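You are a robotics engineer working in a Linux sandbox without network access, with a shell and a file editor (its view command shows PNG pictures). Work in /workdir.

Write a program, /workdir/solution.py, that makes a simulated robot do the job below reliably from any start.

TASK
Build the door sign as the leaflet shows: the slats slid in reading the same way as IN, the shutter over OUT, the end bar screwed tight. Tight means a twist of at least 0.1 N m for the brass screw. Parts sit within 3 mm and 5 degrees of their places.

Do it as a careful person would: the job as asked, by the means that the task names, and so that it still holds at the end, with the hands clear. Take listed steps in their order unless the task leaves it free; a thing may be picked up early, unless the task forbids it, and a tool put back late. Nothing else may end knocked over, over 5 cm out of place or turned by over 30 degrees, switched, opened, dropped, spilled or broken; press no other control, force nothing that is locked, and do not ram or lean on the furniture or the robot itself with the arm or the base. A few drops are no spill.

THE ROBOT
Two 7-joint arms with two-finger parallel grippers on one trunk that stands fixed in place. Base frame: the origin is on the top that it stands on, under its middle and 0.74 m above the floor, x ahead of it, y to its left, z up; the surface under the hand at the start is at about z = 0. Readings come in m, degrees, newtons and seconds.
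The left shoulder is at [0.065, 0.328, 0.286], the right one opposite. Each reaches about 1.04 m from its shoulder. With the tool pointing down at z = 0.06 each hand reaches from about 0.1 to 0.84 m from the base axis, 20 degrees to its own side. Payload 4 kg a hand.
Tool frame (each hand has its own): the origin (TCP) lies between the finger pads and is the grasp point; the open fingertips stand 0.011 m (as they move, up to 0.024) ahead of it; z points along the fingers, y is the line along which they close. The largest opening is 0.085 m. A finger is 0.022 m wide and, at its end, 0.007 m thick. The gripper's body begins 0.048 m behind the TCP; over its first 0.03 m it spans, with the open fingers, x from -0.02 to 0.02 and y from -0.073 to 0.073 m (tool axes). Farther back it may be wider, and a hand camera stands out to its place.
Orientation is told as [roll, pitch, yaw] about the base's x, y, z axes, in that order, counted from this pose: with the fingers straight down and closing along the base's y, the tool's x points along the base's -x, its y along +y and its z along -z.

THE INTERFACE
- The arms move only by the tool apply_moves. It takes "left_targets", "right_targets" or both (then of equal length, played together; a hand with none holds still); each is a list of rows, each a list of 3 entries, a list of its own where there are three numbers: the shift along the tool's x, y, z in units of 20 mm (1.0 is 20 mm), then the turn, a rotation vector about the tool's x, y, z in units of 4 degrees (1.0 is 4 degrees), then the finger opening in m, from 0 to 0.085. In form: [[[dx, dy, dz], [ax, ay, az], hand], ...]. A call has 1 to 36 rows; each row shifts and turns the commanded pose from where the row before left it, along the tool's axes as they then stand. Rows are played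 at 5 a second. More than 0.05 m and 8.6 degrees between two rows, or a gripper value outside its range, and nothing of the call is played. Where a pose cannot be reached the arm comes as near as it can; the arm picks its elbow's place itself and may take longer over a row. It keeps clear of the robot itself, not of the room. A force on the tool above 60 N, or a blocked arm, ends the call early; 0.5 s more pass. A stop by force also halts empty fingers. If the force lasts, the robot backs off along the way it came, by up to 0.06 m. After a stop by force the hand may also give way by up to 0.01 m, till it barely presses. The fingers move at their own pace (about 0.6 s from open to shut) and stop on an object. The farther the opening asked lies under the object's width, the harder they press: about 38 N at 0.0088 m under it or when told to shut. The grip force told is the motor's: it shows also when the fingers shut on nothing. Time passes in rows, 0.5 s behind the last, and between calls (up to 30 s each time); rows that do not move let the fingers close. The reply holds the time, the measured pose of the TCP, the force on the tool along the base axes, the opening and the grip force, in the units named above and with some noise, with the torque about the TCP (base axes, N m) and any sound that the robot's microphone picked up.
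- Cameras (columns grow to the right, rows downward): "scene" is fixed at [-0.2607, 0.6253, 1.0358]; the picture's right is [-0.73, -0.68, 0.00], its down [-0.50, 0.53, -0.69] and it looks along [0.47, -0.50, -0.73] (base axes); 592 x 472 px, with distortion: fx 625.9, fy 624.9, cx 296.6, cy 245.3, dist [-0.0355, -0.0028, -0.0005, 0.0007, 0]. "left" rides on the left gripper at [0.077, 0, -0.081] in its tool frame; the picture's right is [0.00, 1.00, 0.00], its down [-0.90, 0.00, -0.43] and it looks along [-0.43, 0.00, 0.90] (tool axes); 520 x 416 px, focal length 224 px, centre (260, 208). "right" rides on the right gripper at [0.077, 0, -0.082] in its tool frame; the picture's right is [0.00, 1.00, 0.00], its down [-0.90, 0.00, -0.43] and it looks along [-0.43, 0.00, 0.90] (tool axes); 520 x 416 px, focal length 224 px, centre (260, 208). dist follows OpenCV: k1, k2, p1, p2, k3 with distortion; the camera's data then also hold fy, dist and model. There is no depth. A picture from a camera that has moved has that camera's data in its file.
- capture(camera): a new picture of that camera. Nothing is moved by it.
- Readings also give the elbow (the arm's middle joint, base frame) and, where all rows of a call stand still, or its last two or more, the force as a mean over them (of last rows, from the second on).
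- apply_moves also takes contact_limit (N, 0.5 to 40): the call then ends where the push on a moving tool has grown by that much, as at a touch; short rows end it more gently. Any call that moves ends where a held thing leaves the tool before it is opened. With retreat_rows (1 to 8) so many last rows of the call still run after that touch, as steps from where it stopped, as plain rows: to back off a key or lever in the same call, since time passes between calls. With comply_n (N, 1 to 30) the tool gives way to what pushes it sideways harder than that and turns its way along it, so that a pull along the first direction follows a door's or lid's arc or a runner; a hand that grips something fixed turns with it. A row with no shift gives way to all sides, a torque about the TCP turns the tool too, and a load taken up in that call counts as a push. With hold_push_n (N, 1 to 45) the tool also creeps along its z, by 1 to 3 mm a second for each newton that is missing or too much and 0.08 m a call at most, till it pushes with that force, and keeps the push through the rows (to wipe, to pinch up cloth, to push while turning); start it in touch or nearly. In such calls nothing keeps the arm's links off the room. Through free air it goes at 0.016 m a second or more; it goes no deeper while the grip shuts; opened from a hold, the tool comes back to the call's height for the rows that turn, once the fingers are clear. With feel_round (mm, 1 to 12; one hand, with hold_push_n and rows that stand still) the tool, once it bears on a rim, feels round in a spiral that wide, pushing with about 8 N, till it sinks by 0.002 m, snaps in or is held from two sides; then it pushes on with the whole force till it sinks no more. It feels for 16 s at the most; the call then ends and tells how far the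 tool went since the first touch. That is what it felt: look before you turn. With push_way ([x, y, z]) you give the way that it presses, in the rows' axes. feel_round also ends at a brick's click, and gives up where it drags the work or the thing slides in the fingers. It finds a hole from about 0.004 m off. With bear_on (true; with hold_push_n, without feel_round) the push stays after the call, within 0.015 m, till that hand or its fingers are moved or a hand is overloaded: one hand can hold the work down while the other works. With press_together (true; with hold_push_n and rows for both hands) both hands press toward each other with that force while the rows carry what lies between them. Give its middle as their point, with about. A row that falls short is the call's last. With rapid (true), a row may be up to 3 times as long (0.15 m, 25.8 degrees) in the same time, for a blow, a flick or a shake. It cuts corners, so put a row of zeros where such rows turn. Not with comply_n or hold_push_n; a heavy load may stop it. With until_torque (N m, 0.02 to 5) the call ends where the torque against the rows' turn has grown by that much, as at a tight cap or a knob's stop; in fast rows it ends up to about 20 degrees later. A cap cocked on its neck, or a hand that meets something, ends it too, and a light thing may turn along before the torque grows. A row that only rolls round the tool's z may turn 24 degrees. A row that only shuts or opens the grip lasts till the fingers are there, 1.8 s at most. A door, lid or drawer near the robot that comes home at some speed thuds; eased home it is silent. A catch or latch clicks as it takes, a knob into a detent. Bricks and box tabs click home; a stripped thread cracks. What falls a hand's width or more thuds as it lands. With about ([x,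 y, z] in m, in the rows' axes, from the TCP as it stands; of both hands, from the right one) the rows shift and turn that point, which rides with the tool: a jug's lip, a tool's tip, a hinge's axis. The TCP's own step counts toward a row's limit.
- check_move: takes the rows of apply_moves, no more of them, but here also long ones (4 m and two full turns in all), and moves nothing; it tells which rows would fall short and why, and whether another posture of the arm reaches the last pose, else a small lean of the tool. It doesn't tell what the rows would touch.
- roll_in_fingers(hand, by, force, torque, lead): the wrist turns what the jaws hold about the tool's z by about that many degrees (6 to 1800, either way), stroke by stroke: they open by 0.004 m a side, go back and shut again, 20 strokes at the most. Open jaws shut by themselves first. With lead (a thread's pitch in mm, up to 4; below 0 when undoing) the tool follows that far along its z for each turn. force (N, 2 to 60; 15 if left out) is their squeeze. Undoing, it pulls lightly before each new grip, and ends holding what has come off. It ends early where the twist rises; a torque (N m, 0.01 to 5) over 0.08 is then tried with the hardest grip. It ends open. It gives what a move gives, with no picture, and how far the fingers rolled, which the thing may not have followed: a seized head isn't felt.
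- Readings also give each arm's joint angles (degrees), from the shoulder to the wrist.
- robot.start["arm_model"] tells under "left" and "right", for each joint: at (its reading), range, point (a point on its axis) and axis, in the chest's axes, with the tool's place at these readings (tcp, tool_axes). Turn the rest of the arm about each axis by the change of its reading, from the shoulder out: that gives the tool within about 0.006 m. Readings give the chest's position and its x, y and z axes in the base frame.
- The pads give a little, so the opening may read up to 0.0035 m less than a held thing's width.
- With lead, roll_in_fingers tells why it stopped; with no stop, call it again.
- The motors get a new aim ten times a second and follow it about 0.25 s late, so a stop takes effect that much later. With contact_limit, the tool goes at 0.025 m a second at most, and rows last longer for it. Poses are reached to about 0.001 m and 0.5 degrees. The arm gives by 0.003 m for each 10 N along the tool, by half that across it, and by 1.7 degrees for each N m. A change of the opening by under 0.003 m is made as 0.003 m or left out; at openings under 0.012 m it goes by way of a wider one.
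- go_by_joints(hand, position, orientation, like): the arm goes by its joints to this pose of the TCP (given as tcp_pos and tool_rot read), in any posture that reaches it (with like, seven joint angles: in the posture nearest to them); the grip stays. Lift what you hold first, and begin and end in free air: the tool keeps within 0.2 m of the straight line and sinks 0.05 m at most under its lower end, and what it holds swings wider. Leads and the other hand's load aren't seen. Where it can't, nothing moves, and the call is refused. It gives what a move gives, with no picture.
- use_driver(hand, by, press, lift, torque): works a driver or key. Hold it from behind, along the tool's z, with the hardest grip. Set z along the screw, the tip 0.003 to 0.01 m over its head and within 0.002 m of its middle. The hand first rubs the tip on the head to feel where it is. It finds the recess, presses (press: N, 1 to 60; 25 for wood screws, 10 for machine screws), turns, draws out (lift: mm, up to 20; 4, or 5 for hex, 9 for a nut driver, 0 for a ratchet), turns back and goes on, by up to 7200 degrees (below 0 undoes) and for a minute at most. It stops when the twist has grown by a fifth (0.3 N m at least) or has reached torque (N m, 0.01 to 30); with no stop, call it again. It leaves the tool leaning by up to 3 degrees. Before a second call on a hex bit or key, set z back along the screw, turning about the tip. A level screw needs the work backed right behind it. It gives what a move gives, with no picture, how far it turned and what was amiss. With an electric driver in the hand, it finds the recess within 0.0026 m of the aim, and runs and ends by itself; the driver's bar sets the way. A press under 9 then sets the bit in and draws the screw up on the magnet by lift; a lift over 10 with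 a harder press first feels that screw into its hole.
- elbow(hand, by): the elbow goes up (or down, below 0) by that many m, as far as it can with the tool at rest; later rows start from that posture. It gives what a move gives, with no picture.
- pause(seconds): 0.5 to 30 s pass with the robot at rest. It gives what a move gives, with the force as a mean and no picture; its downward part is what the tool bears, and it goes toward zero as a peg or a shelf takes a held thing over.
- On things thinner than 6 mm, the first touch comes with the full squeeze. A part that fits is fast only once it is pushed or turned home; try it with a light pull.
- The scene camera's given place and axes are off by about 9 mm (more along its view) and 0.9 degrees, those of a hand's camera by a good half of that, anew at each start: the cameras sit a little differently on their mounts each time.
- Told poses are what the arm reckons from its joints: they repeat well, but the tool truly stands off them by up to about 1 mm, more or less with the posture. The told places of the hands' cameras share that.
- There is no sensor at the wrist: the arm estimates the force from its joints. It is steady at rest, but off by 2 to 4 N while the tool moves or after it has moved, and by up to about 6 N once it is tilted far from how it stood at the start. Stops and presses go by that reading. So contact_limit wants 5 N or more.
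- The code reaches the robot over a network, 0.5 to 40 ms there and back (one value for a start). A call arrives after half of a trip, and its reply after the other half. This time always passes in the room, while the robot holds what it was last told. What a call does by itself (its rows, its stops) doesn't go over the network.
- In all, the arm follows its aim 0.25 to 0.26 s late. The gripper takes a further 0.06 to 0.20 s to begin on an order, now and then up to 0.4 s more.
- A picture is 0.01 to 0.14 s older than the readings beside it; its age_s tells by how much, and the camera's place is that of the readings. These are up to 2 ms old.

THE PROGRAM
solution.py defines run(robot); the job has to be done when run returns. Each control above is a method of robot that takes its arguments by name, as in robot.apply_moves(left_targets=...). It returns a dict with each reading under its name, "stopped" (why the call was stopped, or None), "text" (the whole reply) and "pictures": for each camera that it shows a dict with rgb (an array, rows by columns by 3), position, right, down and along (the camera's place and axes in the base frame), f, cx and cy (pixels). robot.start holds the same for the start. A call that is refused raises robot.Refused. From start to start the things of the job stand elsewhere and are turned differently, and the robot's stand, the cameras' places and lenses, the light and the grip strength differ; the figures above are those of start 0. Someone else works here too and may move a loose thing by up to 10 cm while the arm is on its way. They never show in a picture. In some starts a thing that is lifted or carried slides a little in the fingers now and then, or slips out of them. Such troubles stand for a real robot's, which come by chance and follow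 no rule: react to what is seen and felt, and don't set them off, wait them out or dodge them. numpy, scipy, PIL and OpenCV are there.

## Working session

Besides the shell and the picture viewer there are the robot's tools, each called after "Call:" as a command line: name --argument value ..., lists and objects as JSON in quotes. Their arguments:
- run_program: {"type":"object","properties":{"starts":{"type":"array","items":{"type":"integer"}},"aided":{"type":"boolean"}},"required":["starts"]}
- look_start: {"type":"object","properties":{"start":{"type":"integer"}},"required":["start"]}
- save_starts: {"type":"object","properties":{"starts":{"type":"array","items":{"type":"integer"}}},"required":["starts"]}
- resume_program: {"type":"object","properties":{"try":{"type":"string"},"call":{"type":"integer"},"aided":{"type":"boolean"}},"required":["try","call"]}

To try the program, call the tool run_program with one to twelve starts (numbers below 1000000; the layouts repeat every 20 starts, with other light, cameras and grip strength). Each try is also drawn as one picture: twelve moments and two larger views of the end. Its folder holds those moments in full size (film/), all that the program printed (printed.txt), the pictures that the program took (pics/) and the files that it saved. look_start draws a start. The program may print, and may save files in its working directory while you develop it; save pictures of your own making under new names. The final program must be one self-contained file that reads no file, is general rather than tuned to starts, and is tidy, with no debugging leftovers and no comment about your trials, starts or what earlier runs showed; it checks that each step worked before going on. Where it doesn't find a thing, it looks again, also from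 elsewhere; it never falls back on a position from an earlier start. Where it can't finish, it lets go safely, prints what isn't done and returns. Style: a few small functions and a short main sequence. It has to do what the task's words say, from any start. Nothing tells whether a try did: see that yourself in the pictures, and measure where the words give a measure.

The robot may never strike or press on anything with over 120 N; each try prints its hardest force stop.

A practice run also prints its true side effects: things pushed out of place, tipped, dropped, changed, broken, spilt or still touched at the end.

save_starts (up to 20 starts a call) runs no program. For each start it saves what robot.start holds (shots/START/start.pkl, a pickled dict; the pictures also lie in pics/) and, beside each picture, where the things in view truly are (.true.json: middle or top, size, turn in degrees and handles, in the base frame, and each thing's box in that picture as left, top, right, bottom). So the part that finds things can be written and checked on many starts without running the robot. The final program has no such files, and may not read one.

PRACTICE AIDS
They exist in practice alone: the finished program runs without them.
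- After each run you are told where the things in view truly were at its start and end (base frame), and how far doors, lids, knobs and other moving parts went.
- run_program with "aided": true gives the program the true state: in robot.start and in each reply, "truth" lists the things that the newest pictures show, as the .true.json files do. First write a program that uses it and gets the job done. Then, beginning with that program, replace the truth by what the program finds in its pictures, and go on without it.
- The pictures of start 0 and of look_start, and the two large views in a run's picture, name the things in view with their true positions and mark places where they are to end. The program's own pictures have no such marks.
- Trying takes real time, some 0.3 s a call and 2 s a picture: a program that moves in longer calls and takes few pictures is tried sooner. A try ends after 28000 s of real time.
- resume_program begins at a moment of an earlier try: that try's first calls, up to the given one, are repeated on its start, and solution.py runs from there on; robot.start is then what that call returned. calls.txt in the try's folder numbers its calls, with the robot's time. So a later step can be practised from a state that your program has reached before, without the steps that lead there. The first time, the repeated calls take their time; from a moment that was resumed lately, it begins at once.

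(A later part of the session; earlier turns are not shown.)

```bash
cd /workdir; cat dev/p2_see.py
```

```text
def block(x0, x1, half, z0, z1, cut=0.0):
    """Corners of a block that is symmetric about y = 0, its upright edges cut off by `cut`."""
    plan = [(x0, half - cut), (x0 + cut, half), (x1 - cut, half), (x1, half - cut)]
    return np.array([(x, side * y, z) for x, y in plan for side in (1, -1) for z in (z0, z1)]) / 1000


def rod(x0, x1, radius):
    """Points round both ends of a cylinder along x."""
    turn = np.radians(np.arange(0, 360, 30))
    return np.array([(x, radius * np.cos(a), radius * np.sin(a)) for x in (x0, x1) for a in turn]) / 1000


# The ink of the slats' words, in cells of 2 x 3 mm.
FAMILY_DOCTOR = ("48754146203640155246355203762440146553034453025443356654353431575630",
                 "49733257512673367157256100496510057159483039486001117713840274683970",
                 "49853556732457456157256101179200057149483029585001007712840274697930",
                 "59613512654424246256256344268300157464145355136444127720353441683683")
MORNINGS_ONLY = ("26720352133331253321441132532530321332412434100343411530333521276254",
                 "16972793471175282471476241841684326710216842004920681685334911049671",
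                 "14597483560066295840424851841417926702742479105920592418934910107921",
                 "15354373153352272362420441742511622643735445111543632411634733516931")
# From the screw's own frame (origin in the head, x towards the tip) to where it lies or stands on the bench.
SCREW_LYING, SCREW_STANDING = frame(z=0.0052) @ pitch(8), frame(z=0.024) @ pitch(90)
SCREW_GRIP = np.linalg.inv(SCREW_LYING) @ frame(z=0.001) @ pointing(50) @ frame(0.011, 0, -fingertip(0.0104))
# Likewise for the screwdriver, whose own frame is in its tip.
DRIVER_LYING = frame(0.1025, 0, 0.0055) @ pitch(3.3)
DRIVER_STANDING = pitch(90) @ np.linalg.inv(DRIVER_LYING)
DRIVER_GRIP = DRIVER_LYING @ frame(-0.17) @ pointing(58) @ frame(z=-0.014)

# One way for a thing to rest: its convex solids, its width between the fingers, the height of its top face,
# the turn after which it looks the same, the grips for fitting it and those that will do for shifting it.
Posture = namedtuple("Posture", "solids width top symmetry grips spare_grips")


class Thing:
    """A part of the job: how it looks, how a rough match may be mistaken, how it is held, and what is known of its pose."""

    def __init__(self, name, colour, least, *postures, marks=(), text=None, doubts=()):
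        self.name, self.colour, self.least, self.marks, self.text, self.doubts = name, colour, least, marks, text, doubts
        self.postures, self.pose, self.home, self.fitted = postures, None, None, False
        self.assume(postures[0])

    def assume(self, posture):
        self.solids, self.width, self.top, self.symmetry, self.grips, self.spare_grips = self.posture = posture
        self.face_down = self.text is not None and posture is not self.postures[0]
        self.corners = np.vstack(self.solids)
        self.low, self.high = self.corners.min(0), self.corners.max(0)

    @property
    def raised(self):
        """Whether it lies on something other than the bench."""
        return self.pose[2, 3] > 0.001

    def box(self, margin=0.0):
        low, high = self.low * 1000 - margin * 1000, self.high * 1000 + margin * 1000
        return block(low[0], high[0], high[1], 0, self.high[2] * 1000)

    def rim(self):
        """Points round its plan, about 2 cm apart."""
        xs, ys = (np.linspace(self.low[i], self.high[i], int((self.high[i] - self.low[i]) / 0.02) + 2) for i in (0, 1))
        return np.array([(x, y, 0) for x in xs for y in ys if x in xs[[0, -1]] or y in ys[[0, -1]]])

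    def distance(self, points):
        local = moved(np.linalg.inv(self.pose), points)[..., :2]
        return np.linalg.norm(local - np.clip(local, self.low[:2], self.high[:2]), axis=-1)


def from_above(width, tips, reach=0.0):
    """Upright grips with the fingertips at a height: at the middle, and up to `reach` from it."""
    shifts = (0, 0.5, -0.5, 1, -1) if reach else (0,)
    return [frame(shift * reach, 0, tips + fingertip(width), yaw) @ pointing() for shift in shifts for yaw in (180, 0)]


def slats():
    slat, shutter = ([block(-half, half, 15.4, 0, 3, 3), block(-half, half, 12.5, 3, 11, 2)] for half in (79.3, 39.5))
    face_up = Posture(slat, 0.025, 0.011, 360, from_above(0.025, 0.0042)[:1], from_above(0.025, 0.0042, 0.055))
    by_an_end = [frame(yaw=yaw) @ frame(-0.05, 0, 0.0108) @ pointing(60) @ frame(z=-fingertip(0.031)) for yaw in (0, 180)]
    face_down = Posture([solid * [1, 1, -1] + [0, 0, 0.011] for solid in slat], 0.031, 0.011, 180,
                        by_an_end, from_above(0.031, 0.0042, 0.055))
    shutter = Posture(shutter + [block(-5, 5, 10.5, 11, 21)], 0.025, 0.011, 180,
                      from_above(0.025, 0.0042), from_above(0.025, 0.0042, 0.027))
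    return [Thing("name slat", "blue", 0.66, face_up, face_down, text=FAMILY_DOCTOR),
            Thing("hours slat", "yellow", 0.66, face_up, face_down, text=MORNINGS_ONLY),
            Thing("shutter", "grey", 0.4, shutter)]


def screw_and_driver():
    screw = [rod(-1.5, 2, 5), rod(2, 23, 2.5), rod(23, 24, 1.8)]
    askew = [frame(yaw=yaw) @ grip for yaw in (0, 20, -20) for grip in from_above(0.0104, 0.002)]
    lying = Posture([moved(SCREW_LYING, solid) for solid in screw], 0.0104, 0.004, 360, [SCREW_LYING @ SCREW_GRIP], askew)
    round_head = [frame(yaw=yaw) @ SCREW_STANDING @ SCREW_GRIP for yaw in range(0, 360, 30)]
    standing = Posture([moved(SCREW_STANDING, solid) for solid in screw], 0.0104, 0.025, 1, round_head, round_head)
    handle = np.vstack([rod(-204, -203, 7), rod(-196, -157, 16), rod(-128, -127, 13)])
    driver = [moved(DRIVER_LYING, solid) for solid in (handle, rod(-127, -106, 13), rod(-106, -2, 2.7))]
    across = [frame(x, 0, 0.0145, yaw) @ pointing(lean) @ frame(z=-0.013)
              for x in (-0.045, -0.06) for yaw in (0, 180) for lean in (0, 20, -20)]
    marks = [("red", block(-98, -85, 11, 0, 0)), ("red", block(-22, -6, 10, 0, 0)), ("solid", block(5, 95, 1.5, 0, 0))]
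    return [Thing("screw", "brass", 0.4, lying, standing, doubts=[frame(0.022, yaw=180)]),
            Thing("screwdriver", "solid", 0.3, Posture(driver, 0.0328, 0.017, 360, [DRIVER_GRIP], across), marks=marks)]


def things():
    board = [block(-115, 115, 62, 0, 16), block(-105.3, 60, 58.9, 16, 21.8), block(-105.3, -99.3, 59, 16, 23.6)]
    by_rails = [frame(x) @ grip for x in (0, 0.022, -0.022, 0.044, -0.044, -0.064, -0.082) for grip in from_above(0.0463, 0.0172)]
    board = Posture(board, 0.0463, FACE, 360, by_rails, [])
    marks = [("wood", block(82, 112, 58, 0, 0)), ("green", block(-15, 55, 9, 0, 0) - [0, TRACK, 0])]
    bar = Posture([block(-55.8, 55.8, 8.5, 0, 16)], 0.017, 0.016, 180, from_above(0.017, 0.0103), from_above(0.017, 0.008, 0.04))
    return [Thing("board", "solid", 0.55, board, marks=marks, doubts=[frame(0.018), frame(-0.018)]),
            *slats(), Thing("end bar", "grey", 0.4, bar), *screw_and_driver()]


def ramp(value, zero, one):
    return np.clip((value - zero) / (one - zero), 0, 1)


def fill(image, points, value=1):
    cv2.fillConvexPoly(image, cv2.convexHull(np.round(np.clip(points, -9999, 9999) * 8).astype(np.int32)), value, shift=3)


def sample(image, pixels):
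    pixels = pixels.astype(np.float32)
    return cv2.remap(image, pixels[..., 0], pixels[..., 1], cv2.INTER_LINEAR)


def tints(rgb):
    """How warm, how verdant and how light colours are."""
    red, green, blue = np.moveaxis(np.log(rgb + 8), -1, 0)
    return np.array([red - blue, green - (red + blue) / 2, (red + green + blue) / 3])


def plain(warm, verdant, light):
    return ramp(np.hypot(warm, 2 * verdant), 0.22, 0.13)


def foreign(warm, verdant, light):
    """Neither the plain bench nor a stain on it."""
    stain = ramp(warm, 0.75, 0.65) * ramp(abs(verdant - 0.075 * warm), 0.035, 0.02) * ramp(abs(light), 0.4, 0.3) * (warm > 0)
    return (1 - plain(warm, verdant, light)) * (1 - stain)


COLOURS = {
    "plain": plain,
    "solid": foreign,
    "bench": lambda w, v, light: 1 - foreign(w, v, light),
    "light": lambda w, v, light: light,
    "cold light": lambda w, v, light: light - w / 2 - v / 3,
    "blue": lambda w, v, light: ramp(w, -0.12, -0.25),
    "yellow": lambda w, v, light: ramp(w, 0.7, 1.0) * ramp(v, 0.12, 0.22),
    "brass": lambda w, v, light: (ramp(w, 0.25, 0.5) * ramp(v, -0.12, -0.04)
                                  * np.maximum(ramp(w / 2 - light, 0.25, 0.45), ramp(w, 0.7, 0.9))),
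    "wood": lambda w, v, light: ramp(w, 0.5, 0.7) * ramp(abs(v + 0.04), 0.15, 0.08),
    "red": lambda w, v, light: ramp(v, -0.12, -0.25) * ramp(w, 0.6, 0.9),
    "green": lambda w, v, light: ramp(v, 0.15, 0.3) * ramp(w, 0.7, 0.5),
    "grey": lambda w, v, light: ramp(w, 0.13, 0.22) * ramp(w, 0.55, 0.45) * ramp(abs(v + 0.01), 0.08, 0.05) * ramp(light, -0.45, -0.25),
}


class View:
    """A picture of a hand camera, with its geometry and its colours."""

    def __init__(self, arm, picture):
        self.arm, self.tool = arm, arm.pose
        self.axes = np.array([picture["right"], picture["down"], picture["along"]])
        self.focal, self.centre = picture["f"], np.array([picture["cx"], picture["cy"]]) - 0.5
        self.picture, self.clear = picture["rgb"], np.ones(picture["rgb"].shape[:2], np.float32)
        half, tip = arm.width / 2, fingertip(arm.width)
        knuckle = tip / 2 - 0.042
        pad = [(x, half + y, tip + z) for x in (-0.013, 0.014)
               for y, z in ((-0.003, 0.002), (0.011, 0.002), (0.018, -0.054), (-0.003, -0.054))]
        link = [(x, y, z) for x in (-0.02, 0.021)
                for y, z in ((half - 0.003, knuckle), (half + 0.029, knuckle), (half / 2 + 0.051, -0.055), (0.012, -0.05))]
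        for solid in (pad, link, block(-20, 21, 73, -78, -50)):
            for side in (1, -1):
                fill(self.clear, self.project(moved(self.tool, np.array(solid) * [1, side, 1])), 0)
        if arm.load:
            fill(self.clear, self.project(moved(self.tool @ arm.held, arm.load.corners)), 0)
        tint = tints(self.rgb)
        bench = (abs(tint[0] + 0.3) < 0.15) & (abs(tint[1] - 0.02) < 0.05) & (self.clear > 0)
        self.usual = np.median(tint[:, bench], axis=1) if bench.sum() > 500 else np.float32([-0.3, 0.02, 4.7])

    @property
    def rgb(self):
        return cv2.GaussianBlur(self.picture.astype(np.float32), (0, 0), 0.7)

    def colour(self, name, rgb=None):
        """How much of a colour each pixel of the picture, or each one given, has, judged against the bench's usual tint."""
        return COLOURS[name](*(tint - usual for tint, usual in zip(tints(self.rgb if rgb is None else rgb), self.usual)))

    def camera(self, mount=None):
        """The camera's place and axes, corrected for how it really sits on its mount."""
        mount = self.arm.mount if mount is None else mount
        return self.tool[:3, 3] + (self.arm.lever + mount[:3]) @ self.axes, Rotation.from_rotvec(mount[3:]).as_matrix() @ self.axes

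    def project(self, points, mount=None):
        origin, axes = self.camera(mount)
        local = (points - origin) @ axes.T
        return local[..., :2] / np.maximum(local[..., 2:], 0.005) * self.focal + self.centre


def chart(views, colour, pose, xs, ys):
    """A colour's plan on the grid xs, ys in the plane of the pose; near and steep views count most, unseen is 0."""
    grid = moved(pose, np.stack([*np.meshgrid(xs, ys), np.zeros((len(ys), len(xs)))], -1))
    total, weights = 0.0, 1e-6
    for view in views:
        pixels, rays = view.project(grid), grid - view.camera()[0]
        weight = sample(view.clear, pixels) * rays[..., 2] ** 2 / (rays**2).sum(-1) ** 3
        total, weights = total + weight * sample(view.colour(colour), pixels), weights + weight
    return (total / weights).astype(np.float32)


def search(views, thing, centre, radius, level=0.0, taken=()):
    """The best matches of the thing's plan view within the radius and off the places taken, as (score, pose)."""
    step = np.clip(radius / 120, 0.0008, 0.002) * (2 if thing.marks else 1)
    size = int((np.hypot(*np.maximum(thing.high, -thing.low)[:2]) + 0.014) / step)
    ticks = np.arange(-int(radius / step) - size, int(radius / step) + size + 1) * step
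    parts = [(thing.colour, thing.solids)] + [(colour, [mark]) for colour, mark in thing.marks]
    bench, *layers = [chart(views, colour, frame(*centre, level + thing.top), ticks, ticks) for colour, _ in [("bench", 0)] + parts]
    if thing.text:
        layers[0] = cv2.morphologyEx(layers[0], cv2.MORPH_CLOSE, np.ones((int(0.008 / step) * 2 + 1,) * 2))
    around = np.minimum(1 - layers[0], 1 if level else bench)
    for corners in taken:
        for layer, value in ((layers[0], 0), (around, 0.8)):
            fill(layer, (corners[:, :2] - centre - ticks[0]) / step, value)
    best, yaws, found = -1.0, 0, []
    for yaw in range(0, 360, 6):
        masks = np.zeros((len(parts), 2 * size + 1, 2 * size + 1), np.float32)
        for mask, (_, solids) in zip(masks, parts):
            for points in solids:
                fill(mask, moved(frame(yaw=yaw), points)[:, :2] / step + size)
        gap = cv2.distanceTransform((1 - masks[0]).astype(np.uint8), cv2.DIST_L2, 3) * step
        ring = ((gap > 0.004) & (gap < 0.013)).astype(np.float32)
        apart, *inside = [cv2.matchTemplate(layer, mask / mask.sum(), cv2.TM_CCORR)
                          for layer, mask in zip([around] + layers, [ring, *masks])]
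        score = np.prod(np.maximum(inside, 0), 0) ** (1 / len(inside)) * apart**2
        best, yaws = np.maximum(best, score), np.where(score > best, yaw, yaws)
    for _ in range(16):
        row, column = np.unravel_index(best.argmax(), best.shape)
        found.append((best[row, column], frame(*(centre + ticks[[column + size, row + size]]), level, yaws[row, column])))
        cv2.circle(best, (int(column), int(row)), int(0.03 / step), -1, -1)
    return found


def read(views, slat, pose):
    """The pose, turned round and shifted so that the slat's words match best, and how well they match."""
    letters, fits = cv2.resize(np.float32([list(row) for row in ("0" * 68, *slat.text, "0" * 68)]), (272, 36)), []
    for turned in (pose, pose @ frame(yaw=180)):
        ink = chart(views, "light", turned @ frame(z=slat.top), np.arange(-147.5, 148) / 2000, np.arange(25.5, -26, -1) / 2000)
        ink = (cv2.GaussianBlur(ink, (0, 0), 1.5) - cv2.blur(ink, (41, 105))) * (1 if slat.colour == "blue" else -1)
        _, match, _, (column, row) = cv2.minMaxLoc(cv2.matchTemplate(ink, letters, cv2.TM_CCOEFF_NORMED))
        fits.append((turned @ frame((column - 12) / 2000, (8 - row) / 2000) if match > slat.least else turned, match))
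    return max(fits, key=lambda fit: fit[1])


def dark_spot(view, pose, radius=0.0033, shade="light"):
    """The pose shifted to the middle of the round spot near its origin, or None."""
    ticks, turns = np.arange(-0.0051, 0.0052, 0.00015), np.arange(24) * np.pi / 12
    middles = np.array([(x, y, 0) for x in ticks for y in ticks])
    circle = np.c_[np.cos(turns), np.sin(turns), 0 * turns]
    inside, outside = (sample(view.colour(shade), view.project(moved(pose, middles[:, None] + ring * circle)))
                       for ring in (0.7 * radius, 1.3 * radius))
    contrast = np.sort(outside - inside, axis=1)[:, :16].mean(1)
    return pose @ frame(*middles[contrast > 0.8 * contrast.max()].mean(0)) if contrast.max() > 0.2 else None


def outline(view, solids, pose):
    """Points on the silhouette of the solids, and its outward normals in the picture."""
    points, normals, cover = [], [], np.zeros_like(view.clear)
    for solid in solids:
        flat = view.project(moved(pose, solid))
        fill(cover, flat)
        hull = cv2.convexHull(flat.astype(np.float32), returnPoints=False)[:, 0]
        sides = flat[np.roll(hull, -1)] - flat[hull]
        counts = np.diff(np.ceil(np.linalg.norm(sides, axis=1).cumsum() / 2), prepend=0).clip(max=60).astype(int)
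        for i, j, along, count in zip(hull, np.roll(hull, -1), sides, counts):
            points += [solid[i] + (solid[j] - solid[i]) * (k + 0.5) / count for k in range(count)]
            normals += [np.array([along[1], -along[0]]) / np.linalg.norm(along)] * count
    points, normals = np.array(points), np.array(normals)
    free = sample(cover, (view.project(moved(pose, points)) + 1.5 * normals)[None])[0] < 0.5
    return points[free], normals[free]


def edges(view, thing, pose, span):
    """Where, within `span` pixels of the silhouette, the background's hue first gives way to another."""
    points, normals = outline(view, thing.solids, pose)
    pixels = view.project(moved(pose, points))
    steps = np.arange(-span - 2, span + 2.1, 0.25)
    probes = pixels[:, None] + steps[:, None] * normals[:, None]
    strip = sample(view.rgb, probes) + 8
    behind = strip[:, -6:].mean(1, keepdims=True)
    unlike = np.linalg.norm(np.cross(strip, behind), axis=2) / np.linalg.norm(behind, axis=2) / np.sqrt(np.linalg.norm(strip, axis=2))
    unlike = np.tanh(np.maximum.accumulate(unlike[:, ::-1], 1)[:, ::-1] / 2) * 2
    fall = unlike[:, :-8] - unlike[:, 8:]
    peak = (fall * np.linalg.norm(strip[:, :-8] - strip[:, 8:], axis=2) if span < 3 else fall).argmax(1)
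    found = (fall.max(1) > 0.25) & (peak > 0) & (peak < fall.shape[1] - 1)
    if thing.name == "board":
        found &= view.colour("solid", strip[:, -1] - 8) < 0.9
    visible = sample(view.clear, probes).min(1) > 0.9
    return points[visible], normals[visible], np.where(found, (pixels * normals).sum(1) + steps[4:-4][peak], np.nan)[visible]


def refine(views, thing, pose, raised=False, guesses=None):
    """Fits the pose to the silhouettes and tells what share of them agrees; the board's ends must agree by themselves.

    A raised thing's height and slope are fitted too. Given a guess for each view, so is the camera's mount.
    """
    arm = views[0].arm
    scale = np.array([0.01, 0.01, 0.01 * raised, 10, 5 * raised, 1] + [0.005] * 3 + [0.01] * 3)[:12 if guesses else 6]
    for span in (10, 6, 3, 2) if thing.marks or raised else (6, 3, 2):
        found = [edges(view, thing, guesses[i] if guesses and span == 10 else pose, span) for i, view in enumerate(views)]

        def changed(change):
            return pose @ frame(*change[:4]) @ pitch(change[4]), arm.mount + change[6:] if guesses else None

        def gaps(change):
            trial, mount = changed(change)
            return np.concatenate([(view.project(moved(trial, points), mount) * normals).sum(1) + 0.6 * np.tanh(change[5]) - seen
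                                   for view, (points, normals, seen) in zip(views, found)])

        change = scale * least_squares(lambda x: np.append(np.nan_to_num(gaps(x * scale)), 0.3 * x), np.zeros(len(scale)),
                                       loss="cauchy", f_scale=span / 5, max_nfev=15).x
        agrees, (pose, mount) = abs(gaps(change)) < 1, changed(change)
        if guesses:
            arm.mount = mount
    ends = agrees[np.concatenate([abs(points[:, 0]) > 0.114 for points, *_ in found])]
    return pose, min(agrees.sum() / max(len(agrees), 20), ends.mean() + 0.1 if len(ends) > 10 else 1)


def fit(views, thing, pose, raised=False):
    """The thing's pose by its silhouette, its words and its hole, and how well the pictures bear that out."""
    pose, share = refine(views, thing, pose, raised)
    if thing.text:
        worded, match = read(views, thing, pose)
        return (pose, 1.2 * share * (match < 0.6)) if thing.face_down else (worded, max(share, match))
    hole = dark_spot(views[0], pose @ frame(z=thing.top)) if thing.name == "end bar" and len(views) == 1 else None
    return pose if hole is None else pose @ frame(pose[:3, 0] @ (hole - pose)[:3, 3]), share


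def creep(before, after, thing, held):
    """By how many pixels the held thing's ends and middle have shifted between two pictures."""
    shifts = []
    for x in np.linspace(thing.low[0], thing.high[0], 5):
        strips = []
        for view, reach in ((before, 10), (after, 18)):
            spot = before.project(moved(before.tool @ held, [[x, -thing.width / 3, thing.top], [x, thing.width / 3, thing.top]]))
            pixels = np.linspace(*spot, 12)[None] + np.arange(-reach, reach, 0.25)[:, None, None] * [0, 1]
            strip = sample(np.log(view.rgb + 8), pixels)
            strips.append(np.sqrt(np.linalg.norm(strip[4:] - strip[:-4], axis=2) + 0.02))
        match = cv2.matchTemplate(strips[1], strips[0], cv2.TM_CCOEFF_NORMED)[:, 0]
        shifts.append((match.argmax() / 4 - 8, match.max()))
    return np.array(shifts)


def screw_length(view):
    """How far along its axis the gripped screw seems to reach."""
    xs = np.arange(0.01, 0.034, 0.0002)
    shank = moved(view.tool @ np.linalg.inv(SCREW_GRIP), [[(x, y, 0) for x in xs] for y in (-0.001, 0, 0.001)])
    return xs[sample(view.colour("yellow"), view.project(shank)).mean(0) > 0.5].max(initial=0)
```

```bash
cd /workdir; cat dev/p4_hands.py
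```

```text
class Hands:
    """Finding, picking up, carrying and putting down the things of the job."""

    SURVEY = 0.33

    def __init__(self, robot):
        self.robot, self.things = robot, things()
        self.board = self.things[0]
        self.arms = [Arm(robot, "left"), Arm(robot, "right")]
        self.bench = None

    def look(self, arm):
        return View(arm, self.robot.capture(camera=arm.side)["pictures"][arm.side])

    def reach(self, arm, goal, opening=0.085):
        """Takes the empty hand to the goal, the other arm out of the way."""
        for other in self.arms:
            if other is not arm:
                other.park()
        arm.unpark(goal)
        for _ in range(2):
            arm.rise(0.1 if arm.adrift else min(goal[2, 3], 0.1))
            arm.anchor()
            arm.opening = opening
            arrived = arm.travel(goal, self.bench.route(arm, goal)[0]) if self.bench else arm.travel(goal)
            if not arm.flipped:
                break
        return arrived

    def easiest(self, poses, thing=None, onward=()):
        """The arm and the tool pose that are least awkward, also after the onward shifts, and how awkward they are."""
        options = [(arm, pose, max(self.bench.effort(arm, shift @ pose, thing or self.board) for shift in (frame(), *onward)))
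                   for arm in self.arms for pose in poses]
        return min(options, key=lambda option: option[2] + 1.2 * option[0].parked)

    def plausible(self, thing, pose, level):
        """Whether a thing can be there: away from the leaflet's drawings and, if raised, resting on something."""
        rim = moved(pose, thing.rim()[None])
        if self.bench is None or thing is self.board:
            return True
        return self.bench.headroom(rim).mean() > 0 and (not level or (pose[2, 3] > 0.003 and self.bench.room(rim, thing).min() < 0.005))

    def locate(self, views, thing, centre, radius, least=0.3, fallen=False):
        """Updates the thing's pose from the pictures; tells whether it was there. A fallen one may rest in any way."""
        others = [other for other in self.things if other is not thing and other.pose is not None]
        fits = [(least, None, thing.posture)]
        for posture, level in product(thing.postures, (0.0, FACE)) if fallen else [(thing.posture, 0.0)]:
            thing.assume(posture)
            taken = [moved(other.pose, other.solids[1] if level and other is self.board else other.box(0.004))
                     for other in others if not (level and thing.text)]
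            matches = search(views, thing, centre, radius, level, taken)
            for score, rough in [(score, rough) for score, rough in matches if score > least and self.plausible(thing, rough, 0.0)][:3]:
                for guess in rough @ np.array([frame(), *thing.doubts]):
                    pose, share = fit(views, thing, guess, level > 0)
                    fits.append((score * share * self.plausible(thing, pose, level), pose, posture))
        _, pose, posture = max(fits, key=lambda option: option[0])
        thing.assume(posture)
        if pose is not None:
            turn = 0 if thing.pose is None else wrap(heading(thing.pose) - heading(pose))
            thing.pose = pose @ frame(yaw=round(turn / thing.symmetry) * thing.symmetry)
        return pose is not None

    def confirm(self, view, thing):
        """Refines the thing's pose where it still lies about as expected."""
        pose, share = fit([view], thing, thing.pose)
        if share > thing.least:
            thing.pose = pose
        return share > thing.least

    def look_round(self, arm, radius, azimuth, height):
        views = []
        for twist in (0, 60, 120):
            pose = arm.at(radius, azimuth, height, twist * arm.sign)
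            if self.bench is None or self.bench.effort(arm, pose, self.board) < 2 and self.reach(arm, pose):
                arm.travel(pose)
                views.append(self.look(arm))
        return views

    def survey(self):
        """Finds the board and the parts, and maps the bench."""
        for arm in self.arms:
            arm.untangle()
        views = [view for arm in self.arms for view in self.look_round(arm, *arm.polar(arm.aim)[:2], self.SURVEY)]
        spare = [(arm, azimuth * arm.sign) for azimuth in (-55, -10) for arm in self.arms]
        while not self.locate(views, self.board, np.array([0.3, 0.0]), 0.85, 0.06):
            if not spare:
                raise Unfinished("the board is not to be found")
            arm, azimuth = spare.pop(0)
            self.reach(arm, arm.at(0.3, azimuth, self.SURVEY, 0))
            views += self.look_round(arm, 0.3, azimuth, self.SURVEY)
        self.bench = Bench(views, self.things, self.arms)
        for arm in self.arms:
            arm.park()
        self.arms = [arm for arm in self.arms if arm.polar(self.board.pose)[0] < 0.85]
        views = [view for view in views if view.arm in self.arms] + [view for arm in self.arms for view in self.calibrate(arm)]
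        for thing in [thing for thing in self.things[1:] if not self.locate(views, thing, self.board.pose[:2, 3], 0.55, 0.24)]:
            self.find(thing)
        self.bench = Bench(views, self.things, self.arms)

    def calibrate(self, arm):
        """Learns how the camera sits on the hand from views of the board."""
        for _ in range(3):
            radius, azimuth = arm.polar(self.board.pose)[:2]
            radius, views = np.clip(radius, 0.28, 0.64), []
            for aside, height, twist in ((0.13, 0.22, 0), (0.03, 0.1, 120), (0, 0.08, 0), (-0.03, 0.1, -120), (-0.13, 0.22, 0)):
                poses = [arm.at(radius, azimuth + np.degrees(aside / radius) * arm.sign, height, t) for t in range(-120, 121, 20)]
                costs = [self.bench.effort(arm, pose, self.board) + abs(arm.polar(pose)[3] - twist) / 100 for pose in poses]
                self.reach(arm, poses[np.argmin(costs)])
                views.append(self.look(arm))
            guesses = [self.board.pose for view in views if self.locate([view], self.board, self.board.pose[:2, 3], 0.15, 0.05)]
            if len(guesses) == len(views):
                pose, share = refine(views, self.board, guesses[2], guesses=guesses)
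                if share > 0.65:
                    self.board.pose = pose
                    return views
                arm.mount = np.zeros(6)
        raise Unfinished("the " + arm.side + " camera does not agree with the board")

    def find(self, thing):
        """Searches the bench from several places, beginning where the thing was last."""
        last = (self.board if thing.pose is None else thing).pose[:2, 3]
        ticks, seen = np.arange(-0.4, 0.5, 0.1), []
        for spot in sorted((last + (x, y) for x in ticks for y in ticks), key=lambda spot: np.linalg.norm(spot - last)):
            if any(np.linalg.norm(spot - other) < 0.03 + 0.5 * np.linalg.norm(spot - last) for other in seen):
                continue
            arm, pose, effort = self.easiest([frame(*spot, 0.2, yaw) @ pointing() for yaw in range(0, 360, 45)], thing)
            views = self.look_round(arm, *arm.polar(pose)[:3]) if effort < 2 else []
            if views:
                seen.append(spot)
                if thing is not self.board:
                    self.follow(views)
                if self.locate(views, thing, spot, 0.25, 0.22, thing is not self.board and thing.home is not None):
                    return
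        raise Unfinished("the " + thing.name + " is not to be found")

    def approach(self, arm, thing, grip):
        """Looks at the thing from above the grip; False if it is not where it was, with its pose brought up to date."""
        expected = thing.pose
        if self.reach(arm, frame(z=0.085) @ expected @ grip, 0.06):
            view = self.look(arm)
            if not thing.raised:
                self.locate([view], thing, expected[:2, 3], 0.13)
            if self.confirm(view, thing):
                return alike(thing.pose, expected)
        self.find(thing)
        return False

    def pick(self, arm, thing, grip):
        if self.approach(arm, thing, grip) and not self.close_on(arm, thing, grip):
            arm.rise(0.1)
            if thing is self.board or thing.raised or self.bench.effort(arm, thing.pose @ grip, thing) < 1:
                self.find(thing)
            else:
                self.shove(thing)
        return arm.load is thing

    def close_on(self, arm, thing, grip):
        arm.opening = thing.width + 0.014
        arm.slide(frame(z=0.028) @ thing.pose @ grip)
        if not (self.confirm(self.look(arm), thing) and (arm.slide(thing.pose @ grip, 0.005, contact_limit=8) or thing.raised)):
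            return False
        if arm.stopped:
            arm.slide(frame(z=0.001) @ arm.aim)
        arm.grip(0.0)
        if abs(arm.width - thing.width + 0.0005) > (0.008 if thing.raised else 0.0025):
            arm.grip(thing.width + 0.014)
            return False
        arm.reference, thing.pose = self.look(arm), arm.squared(thing.pose, grip)
        self.confirm(arm.reference, thing)
        arm.load, arm.held = thing, np.linalg.inv(arm.pose) @ arm.squared(thing.pose, grip)
        thing.home = thing.pose if thing.home is None else thing.home
        return True

    def shove(self, thing):
        """Pushes a thing that is hemmed in along its length, towards where it is easier to take."""
        options = []
        for (x, yaw), y in product([(thing.low[0] - 0.015, 0), (thing.high[0] + 0.015, 180)], (0, 0.004, -0.004)):
            start = thing.pose @ frame(x, y, 0.033 + fingertip(0), yaw)
            arm, above, effort = self.easiest([start @ pointing(), start @ frame(yaw=180) @ pointing()], thing)
            effort += 300 * max(0.0, 0.012 - self.bench.room(start[None, None, :3, 3], thing).min())
            effort += min(pushes / 2 + self.bench.effort(arm, frame(*start[:3, 0] * 0.045 * pushes) @ thing.pose @ grip, thing)
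                          for pushes in (1, 2, 3, 4) for grip in thing.spare_grips)
            options.append((effort, arm, above, frame(*start[:3, 0] * 0.045)))
        effort, arm, above, push = min(options, key=lambda option: option[0])
        if effort > 10 or not self.reach(arm, above, 0.0):
            raise Unfinished("there is no good hold on the " + thing.name)
        arm.slide(frame(z=-0.03) @ above, 0.004, contact_limit=6)
        arm.slide(push @ arm.aim, 0.005, contact_limit=10)
        self.find(thing)

    def carry(self, arm, goal):
        """Takes the load gently to where the tool is over its goal; False if it was dropped or did not get there."""
        radius, *rest = arm.polar(goal)
        over, thing = arm.at(np.clip(radius, 0.25, 0.71), *rest), arm.load
        bow, high = self.bench.route(arm, arm.lifted(over, 0.03))
        height = max(0.038 if high else 0.026, arm.lowest(arm.aim), 0.01 + thing.raised * moved(thing.pose, thing.corners)[:, 2].max())
        if arm.slide(arm.lifted(arm.aim, height), 0.008):
            arm.play([arm.lifted(pose, height) for pose in [*arm.sweep(over, 0.025, bow), over]], free=True)
        return not self.dropped(arm) and np.linalg.norm((arm.pose - over)[:2]) < 0.1 and np.linalg.norm((arm.pose - over)[:2, 3]) < 0.03

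    def dropped(self, arm):
        thing = arm.load
        if arm.width > thing.width - 0.003 and "left the tool" not in str(arm.stopped):
            return False
        thing.pose = frame(*arm.pose[:2, 3], 0, heading(thing.pose))
        arm.rise(0.1)
        arm.load = None
        self.find(thing)
        return True

    def steady(self, arm, view):
        """Whether the load sits in the fingers as it did when it was gripped."""
        if arm.load.name == "screwdriver":
            return True
        if arm.load.name == "screw":
            return abs(screw_length(view) - screw_length(arm.reference)) < 0.0019
        shifted = [abs(shift) > 0.9 for shift, match in creep(arm.reference, view, arm.load, arm.held) if match > 0.8]
        return sum(shifted) < min(2, len(shifted))

    def lay(self, arm, spot):
        """Carries the load to a spot on the bench and sets it down."""
        goal = arm.tool_for(spot)
        if self.carry(arm, goal):
            if arm.slide(frame(z=0.022) @ goal, 0.02):
                arm.slide(frame(z=0.0003) @ goal, 0.005, contact_limit=6)
            if not self.dropped(arm):
                arm.load.pose = spot
                arm.release()
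                arm.rise(arm.aim[2, 3] + 0.07)

    def put_aside(self, arm):
        """Lays down what the hand still holds on the nearest free spot."""
        thing = arm.load
        for attempt in range(4):
            if arm.load and attempt > 1:
                arm.anchor()
            if arm.load:
                thing.pose = footprint(arm.pose @ arm.held)
                spots = self.bench.spots(thing)[:800]
                self.lay(arm, min(spots, key=lambda spot: max(self.bench.effort(arm, arm.tool_for(spot), thing), 0.5)))
        if arm.load:
            raise Unfinished("the " + thing.name + " cannot be laid down")

    def plan(self, thing, pose, ends):
        """The least awkward way to take the thing from the pose to one of the ends: effort, arm, grip, goal."""
        takes = {arm: [(self.bench.effort(arm, pose @ grip, thing), arm.polar(pose @ grip)[3], grip) for grip in thing.grips]
                 for arm in self.arms}
        options = [(take + effort + abs(twist - last_twist) / 1000 + 0.2 * arm.parked, arm, grip, goal)
                   for effort, arm, last_twist, goal in ends for take, twist, grip in takes[arm]]
        return min(options, key=lambda option: option[0])

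    def shift(self, thing, spots, onward=lambda spot: 0.0):
        """The least awkward way to lay the thing on one of the spots and to go on from there: effort, arm, grip, spot."""
        takes = [(self.bench.effort(arm, thing.pose @ grip, thing) + 0.2 * arm.parked + 5 * abs(grip[0, 3]), arm, grip)
                 for arm in self.arms for grip in thing.spare_grips]
        best = (np.inf, None, None, None)
        for spot in spots:
            rest = onward(spot)
            for take, arm, grip in takes:
                if take + rest < best[0] - 0.3:
                    effort = take + rest + self.bench.effort(arm, spot @ grip, thing)
                    best = (effort, arm, grip, spot) if effort < best[0] - 0.3 else best
            if best[0] < 0.7 + min(take[0] for take in takes):
                break
        return best

    def take(self, thing, ways):
        """Picks the thing up so that the tool can go one of the ways, or else lays it where that is easier.

        Returns the arm, where the tool starts on that way, and where the thing then is.
        """
        ends = [(max(self.bench.effort(arm, pose, thing) for pose in way), arm, arm.polar(way[0])[3], way[0])
                for arm in self.arms for way in ways]
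        least = {arm: min(end[0] for end in ends if end[1] is arm) for arm in self.arms}
        ends = [end for end in ends if end[0] <= least[end[1]] + 0.5]
        effort, arm, grip, goal = self.plan(thing, thing.pose, ends)
        effort, detour = np.inf if thing.raised else effort, (np.inf,)
        if effort > 2:
            detour = self.shift(thing, self.bench.spots(thing)[:800], lambda spot: self.plan(thing, spot, ends)[0])
        if min(effort, detour[0]) > 6:
            self.shove(thing)
        elif detour[0] + 1 < effort:
            _, arm, grip, spot = detour
            if self.pick(arm, thing, grip):
                self.lay(arm, spot)
                self.put_aside(arm)
        else:
            self.pick(arm, thing, grip)
        return arm, goal, goal @ np.linalg.inv(grip)

    def turn_over(self, slat):
        """Swings a slat that lies on its face over its end, and lets it sink onto its back."""
        over = frame(slat.low[0], 0, 0.002) @ pitch(120) @ frame(slat.low[0], 0, -slat.top) @ slat.grips[0]
        arm, goal, _ = self.take(slat, [[spot @ over] for spot in self.bench.spots(slat)[:150]])
        if arm.load and self.carry(arm, goal):
            arm.slide(goal, 0.005, contact_limit=10)
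            arm.release()
            slat.pose = goal @ np.linalg.inv(over)
            self.find(slat)
        self.put_aside(arm)

    def bring(self, thing, ways, hole_level=None):
        """Tries to bring the thing near the start of one of the tool's ways, given in the board's frame.

        Returns the arm, which is empty if that failed, and the thing's place on the board.
        """
        arm, goal, place = self.take(thing, self.board.pose @ np.array(ways))
        place = np.linalg.inv(self.board.pose) @ place
        if arm.load and self.carry(arm, self.hover(goal, thing)):
            view = self.look(arm)
            if not self.sight(view, hole_level):
                self.locate([view], self.board, self.board.pose[:2, 3], 0.13, 0.15)
                self.put_aside(arm)
                self.inspect(HOLE, 0)
                self.clear_lane()
            elif self.steady(arm, view):
                return arm, place
        self.put_aside(arm)
        return arm, place

    def fetch(self, thing, ways, hole_level=None):
        for _ in range(24):
            if thing.face_down:
                self.turn_over(thing)
            else:
                arm, place = self.bring(thing, ways, hole_level)
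                if arm.load:
                    return arm, place
        raise Unfinished("the " + thing.name + " could not be brought to the board")

    def hover(self, goal, thing):
        """A tool pose short of the goal from which the camera sees the board past the load."""
        pose = frame(*self.board.pose[:2, 0] * 0.02) @ goal
        return footprint(pose) @ frame(-0.02) @ pointing() if thing.name == "screw" else pose

    def sight(self, view, hole_level):
        """Whether the board is about where it was; its pose is refined by its outline and, at a given level, its hole."""
        before, there = self.board.pose, self.confirm(view, self.board)
        for pose in (self.board.pose, before) if hole_level else ():
            hole = dark_spot(view, pose @ frame(HOLE, 0, hole_level))
            if hole is not None and (there or refine([view], self.board, before)[1] > 0.3):
                self.board.pose = hole @ frame(-HOLE, 0, -hole_level)
                return True
        return there

    def inspect(self, x, y):
        """Looks straight down on a point of the board and brings the board's pose up to date."""
        for _ in range(3):
            before = self.board.pose
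            arm, pose, _ = self.easiest([before @ frame(x, y, 0.125, yaw) @ frame(-0.077) @ pointing()
                                         for yaw in (180, 135, 225, 90, 270, 45, 315, 0)])
            self.reach(arm, pose)
            view = self.look(arm)
            if not self.follow([view]):
                self.find(self.board)
            if np.linalg.norm(moved(before, [x, y, 0]) - moved(self.board.pose, [x, y, 0])) < 0.02:
                return view
        raise Unfinished("the board keeps moving")

    def follow(self, views):
        """Follows the board where it has been pushed along or turned a little."""
        starts = [frame(shift) for shift in (0, -0.008, -0.016, -0.024, -0.032)]
        starts += [frame(HOLE, yaw=turn) @ frame(-HOLE) for turn in (-6, -12, -18)]
        fits = [refine(views, self.board, self.board.pose @ start) for start in starts]
        pose, share = max([(pose, share * (np.linalg.norm((pose - self.board.pose)[:2, 3]) < 0.042)) for pose, share in fits],
                          key=lambda fit: fit[1])
        if share > 0.55:
            self.board.pose = pose
        return share > 0.55

    def feel(self, highest):
        """The height of what lies at the board's hole, felt with the shut fingers."""
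        arm, pose, _ = self.easiest([self.board.pose @ frame(HOLE, 0, fingertip(0), yaw) @ pointing() for yaw in (90, -90)])
        self.reach(arm, frame(z=0.05) @ pose, 0.0)
        arm.slide(frame(z=highest + 0.003) @ pose, 0.015)
        arm.slide(frame(z=BAR_TOP - 0.004) @ pose, 0.002, contact_limit=6)
        height = arm.pose[2, 3] - fingertip(0)
        arm.rise(0.07)
        return height

    def hindrance(self, pose):
        """How much too awkward it is to set in the slats and to push them home with the board at this pose."""
        worst = 2.0
        for half, track in ((0.08, TRACK), (0.08, 0), (0.04, -TRACK)):
            for xs, yaws in (([MOUTH + half], [180]), ([MOUTH + 2 * half, CLOSED_END + 2 * half], [180, 0])):
                ways = [[pose @ frame(x, track, 0.045, yaw) @ pointing() for x in xs] for yaw in yaws]
                efforts = [max(self.bench.effort(arm, tool, self.board) for tool in way) for arm in self.arms for way in ways]
                worst = max(worst, min(efforts))
        return (worst - 2) / 5

    def drag_plan(self):
        """How the board is best dragged to where it can be worked on: arm, grip and path; None if it had better stay."""
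        board, (moves, costs) = self.board, self.bench.board_moves(self.arms)
        takes = [(arm, grip) for arm in self.arms for grip in board.grips if self.bench.effort(arm, board.pose @ grip, board) < 2]
        least, plan = costs[abs(moves).max(1).argmin()] + self.hindrance(board.pose) - 0.06, None
        for move, cost in zip(moves[:300] if takes else (), costs):
            if cost < least and (cost := cost + self.hindrance(board.pose @ frame(*move))) < least:
                steps = int(max(np.hypot(*move[:2]) / 0.01, abs(move[3]) / 3)) + 2
                path = [board.pose @ frame(*move * share) for share in np.linspace(0, 1, steps)]
                efforts = [max(self.bench.effort(arm, pose @ grip, board) for pose in path[::-3]) + 5 * abs(grip[0, 3])
                           for arm, grip in takes]
                if min(efforts) < 2:
                    least, plan = cost, (*takes[np.argmin(efforts)], path)
        return plan

    def clear_lane(self):
        """Drags the board by its inner rails where there is no room or reach to slide the slats in."""
        board = self.board
        for _ in range(0 if any(thing.fitted for thing in self.things) else 6):
            plan = self.drag_plan()
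            if plan is None:
                return
            arm, grip, path = plan
            if self.pick(arm, board, grip):
                arm.play([arm.tool_for(pose) for pose in path[1:] + path[-1:]])
                board.pose = footprint(arm.pose @ arm.held)
                arm.release()
                self.inspect(0, 0)
                if np.linalg.norm((board.pose - path[-1])[:2, 3]) < 0.008:
                    return

    def withdraw(self):
        """Lays down whatever is held and takes the arms clear of the work."""
        for arm in self.arms:
            try:
                self.put_aside(arm)
                arm.park()
            except (Unfinished, self.robot.Refused) as reason:
                print(f"The {arm.side} arm stays where it is: {reason}.")
```

```bash
cd /workdir; cat dev/rv.py; cat /tmp/ev.py; python3 dev/rv.py 071_start165 1 157 256 345
```

```text
import pickle,glob,sys,types,json,os
sys.path.insert(0,'/workdir')
from src import *
np.set_printoptions(suppress=True,precision=1,linewidth=200)
NAMES={'board':'door sign board','screw':'brass screw','screwdriver':'cross screwdriver'}
class Run:
    def __init__(s,name):
        s.dir='/workdir/runs/'+name; s.V=pickle.load(open(s.dir+'/views.pkl','rb'))
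        s.files=[f for f in sorted(glob.glob(s.dir+'/pics/*.png'),key=lambda f:int(os.path.basename(f).split('_')[0])) if not os.path.basename(f).startswith('000_')]
        s.files=s.files[-len(s.V):]
        s.index={v['n']:i for i,v in enumerate(s.V)}
    def __getitem__(s,n):
        d=s.V[s.index[n]]; f=s.files[s.index[n]]; assert d['side'] in f
        j=json.load(open(f[:-4]+'.json')); j=j.get('camera',j) if isinstance(j.get('camera'),dict) else j
        j['rgb']=cv2.imread(f)[...,::-1].copy()
        a=types.SimpleNamespace(pose=d['pose'],width=d['width'],mount=d['mount'],lever=d['lever'],held=d['held'],side=d['side'],load=d['load'] and [t for t in things() if t.name==d['load']][0])
        v=View(a,j); v.raw=j['rgb']; v.d=d; v.n=n; v.poses=d['poses']; v.truth=d['truth']; return v
def true(v,th):
    t=v.truth.get(NAMES.get(th.name,th.name))
    return None if t is None else frame(*t['centre'][:2],max(t['foot_top_z'][0],0),t['yaw']+(90 if th.name=='end bar' else 0))
def draw(v,solids,pose,k=2,span=3,im=None):
    im=cv2.resize(v.raw[...,::-1],None,fx=k,fy=k,interpolation=cv2.INTER_CUBIC) if im is None else im
    pts,nr=outline(v,solids,pose)
    for u in v.project(moved(pose,pts)): cv2.circle(im,tuple(int(x) for x in np.round((u+.5)*k-.5)),0,(0,0,255),-1)
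    pts,nr,seen=edges(v,types.SimpleNamespace(solids=solids,marks=()),pose,span); k_=~np.isnan(seen); pts,nr,seen=pts[k_],nr[k_],seen[k_]; u=v.project(moved(pose,pts)); u=u+nr*(seen-(u*nr).sum(1))[:,None]
    for x in u: cv2.circle(im,tuple(int(y) for y in np.round((x+.5)*k-.5)),0,(0,255,0),-1)
    return im
def sheet(ims,cols,out='/tmp/o.png'):
    h=max(i.shape[0] for i in ims); w=max(i.shape[1] for i in ims); rows=-(-len(ims)//cols); S=np.zeros((rows*h,cols*w,3),np.uint8)
    for k,i in enumerate(ims): S[k//cols*h:k//cols*h+i.shape[0],k%cols*w:k%cols*w+i.shape[1]]=i
    cv2.imwrite(out,S)
def label(im,t):
    im=np.ascontiguousarray(im); cv2.putText(im,str(t),(4,16),0,.55,(0,255,255),2); return im
def hands_of(run, n):
    R=Run(run); start=int(run.split('start')[1].split('_')[0])
    first=pickle.load(open('/workdir/shots/%d/start.pkl'%(start%20),'rb'))
    h=Hands(types.SimpleNamespace(start=first))
    k=next((i for i,v in enumerate(R.V) if v['poses']['screw'] is not None),len(R.V))
    for t in h.things:
        t.pose=R.V[k]['poses'][t.name] if k<len(R.V) else frame(*R.V[-1]['truth'][NAMES.get(t.name,t.name)]['centre'][:2],0,R.V[-1]['truth'][NAMES.get(t.name,t.name)]['yaw']+90*(t.name=='end bar'))
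    h.arms=[a for a in h.arms if a.polar(h.board.pose)[0]<.85]
    views=[R[v['n']] for v in R.V[:k] if v['side'] in [a.side for a in h.arms]]
    h.bench=Bench(views,h.things,h.arms)
    last=[v for v in R.V if v['n']<=n][-1]
    if last['poses']['screw'] is not None:
        for t in h.things: t.pose=last['poses'][t.name]; t.fitted=t.pose is None
    return h
def plan_pic(h, extra=(), out='/tmp/o.png'):
    b=h.bench; im=np.dstack([255*(b.low>0)]*3).astype(np.uint8); im[b.tall<0]=(0,0,160); im=cv2.resize(im,None,fx=3,fy=3,interpolation=0)
    px=lambda p:np.round(b.cells(np.array(p))*3).astype(np.int32)
    for t in h.things:
        if t.pose is not None:
            cv2.polylines(im,[cv2.convexHull(px(moved(t.pose,t.box())))],True,(255,0,0),2); cv2.putText(im,t.name[:4],tuple(px(t.pose[:3,3]).tolist()),0,.4,(0,128,0),1)
    for p in moved(h.board.pose,LANE): cv2.circle(im,tuple(px(p).tolist()),1,(0,160,255),-1)
    for a in h.arms:
        for r in (.05,.25,.71): cv2.circle(im,tuple(px([*a.base,0]).tolist()),int(r/b.STEP*3),(200,0,200),1)
    for P in extra: cv2.polylines(im,[cv2.convexHull(px(moved(P,h.board.box())))],True,(0,200,0),1); cv2.circle(im,tuple(px(moved(P,[.2,0,0])).tolist()),4,(0,200,0),-1)
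    im=im[::-1]; cv2.imwrite(out,im[100:950,100:950]); return im
if __name__=='__main__':
    R=Run(sys.argv[1]); k=float(sys.argv[2]); ns=[int(a) for a in sys.argv[3:]]
    sheet([label(cv2.resize(R[n].raw[...,::-1],None,fx=k,fy=k,interpolation=cv2.INTER_CUBIC if k>1 else cv2.INTER_AREA),n) for n in ns],min(len(ns),max(1,int(1600/(520*k)))))
import os; os.environ['OMP_NUM_THREADS']='1'
import sys,re,pickle,types; sys.path.insert(0,'/workdir/dev'); sys.path.insert(0,'/workdir')
import numpy as np, src, cv2
cv2.setNumThreads(1)
from multiprocessing import Pool
D=pickle.load(open('/tmp/boardviews.pkl','rb'))
for x in D: x['view'].clear=x['view'].clear.astype(np.float32)
SRC=open('/workdir/src.py').read()
def module(subs):
    s=SRC
    for a,b in subs: assert a in s,a; s=s.replace(a,b)
    m={}; exec(s,m); return m
def board(m,fitted,add):
    T=m['things'](); b=T[0]; f=m['frame']
    places={'name slat':f(-.02,.03575,.016),'hours slat':f(-.02,0,.016),'shutter':f(-.0598,-.03575,.016),'end bar':f(.07,0,.0103,90)}
    if add:
        for t in T[1:5]:
            if t.name in fitted: b.solids.extend(m['moved'](places[t.name],s) for s in t.solids[-1 if t.name!='shutter' else 1:])
    return b
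def one(a):
    i,off=a; x=D[i]; b=board(M,x['fitted'],ADD); f=M['frame']
    p,s=M['refine']([x['view']],b,x['T']@f(*off))
    e=np.linalg.inv(x['T']@f(.07))@p@f(.07)
    return s,e[0,3]*1e3,e[1,3]*1e3,M['heading'](e)
def test(name,subs=(),add=True,far=False):
    global M,ADD; M=module(subs); ADD=add
    rs=np.random.RandomState(0); offs=[(rs.randn()*.002,rs.randn()*.002,0,rs.randn()*1.5) for _ in D]
    if far: offs=[(*(rs.uniform(.015,.07)*np.array([np.cos(a),np.sin(a)])*[1,rs.rand()<.5]),0,rs.randn()*8*(rs.rand()<.5)) for a in rs.uniform(0,6.28,len(D))]
    with Pool(2) as P: r=np.array(P.map(one,list(enumerate(offs)),8))
    print(name)
    err=np.hypot(r[:,1],r[:,2])
    for g,k in (('driver',[x['load']=='screwdriver' for x in D]),('empty',[x['load'] is None for x in D]),('other',[x['load'] not in (None,'screwdriver') for x in D])):
        k=np.array(k); ok=k&(r[:,0]>.55)
        if far: print('  %-7s accepted %d wrong %d worst wrong share %s'%(g,ok.sum(),(ok&(err>3)).sum(),np.round(np.sort(r[k&(err>3),0])[-4:],2)))
        else: print('  %-7s fail %d/%d share p1 %.2f p5 %.2f p50 %.2f | err p50 %.2f p95 %.2f max %.1f | yaw p95 %.2f max %.1f'%(g,(k&~ok).sum(),k.sum(),*np.percentile(r[k,0],[1,5,50]),*np.percentile(err[ok],[50,95,100]),*np.percentile(abs(r[ok,3]),[95,100])),flush=True)
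    return r
if __name__=='__main__':
    test('base',add=False); test('fitted')
    A=[('+ 2.5 * normals','+ 1.5 * normals')]
    test('fitted 1.5',A)
    for c in (3,2):
        test('clip %s'%c,A+[('fall = unlike[:, :-8] - unlike[:, 8:]','unlike = np.tanh(unlike / %s) * %s if span > 3 else unlike\n    fall = unlike[:, :-8] - unlike[:, 8:]'%(c,c))])
```

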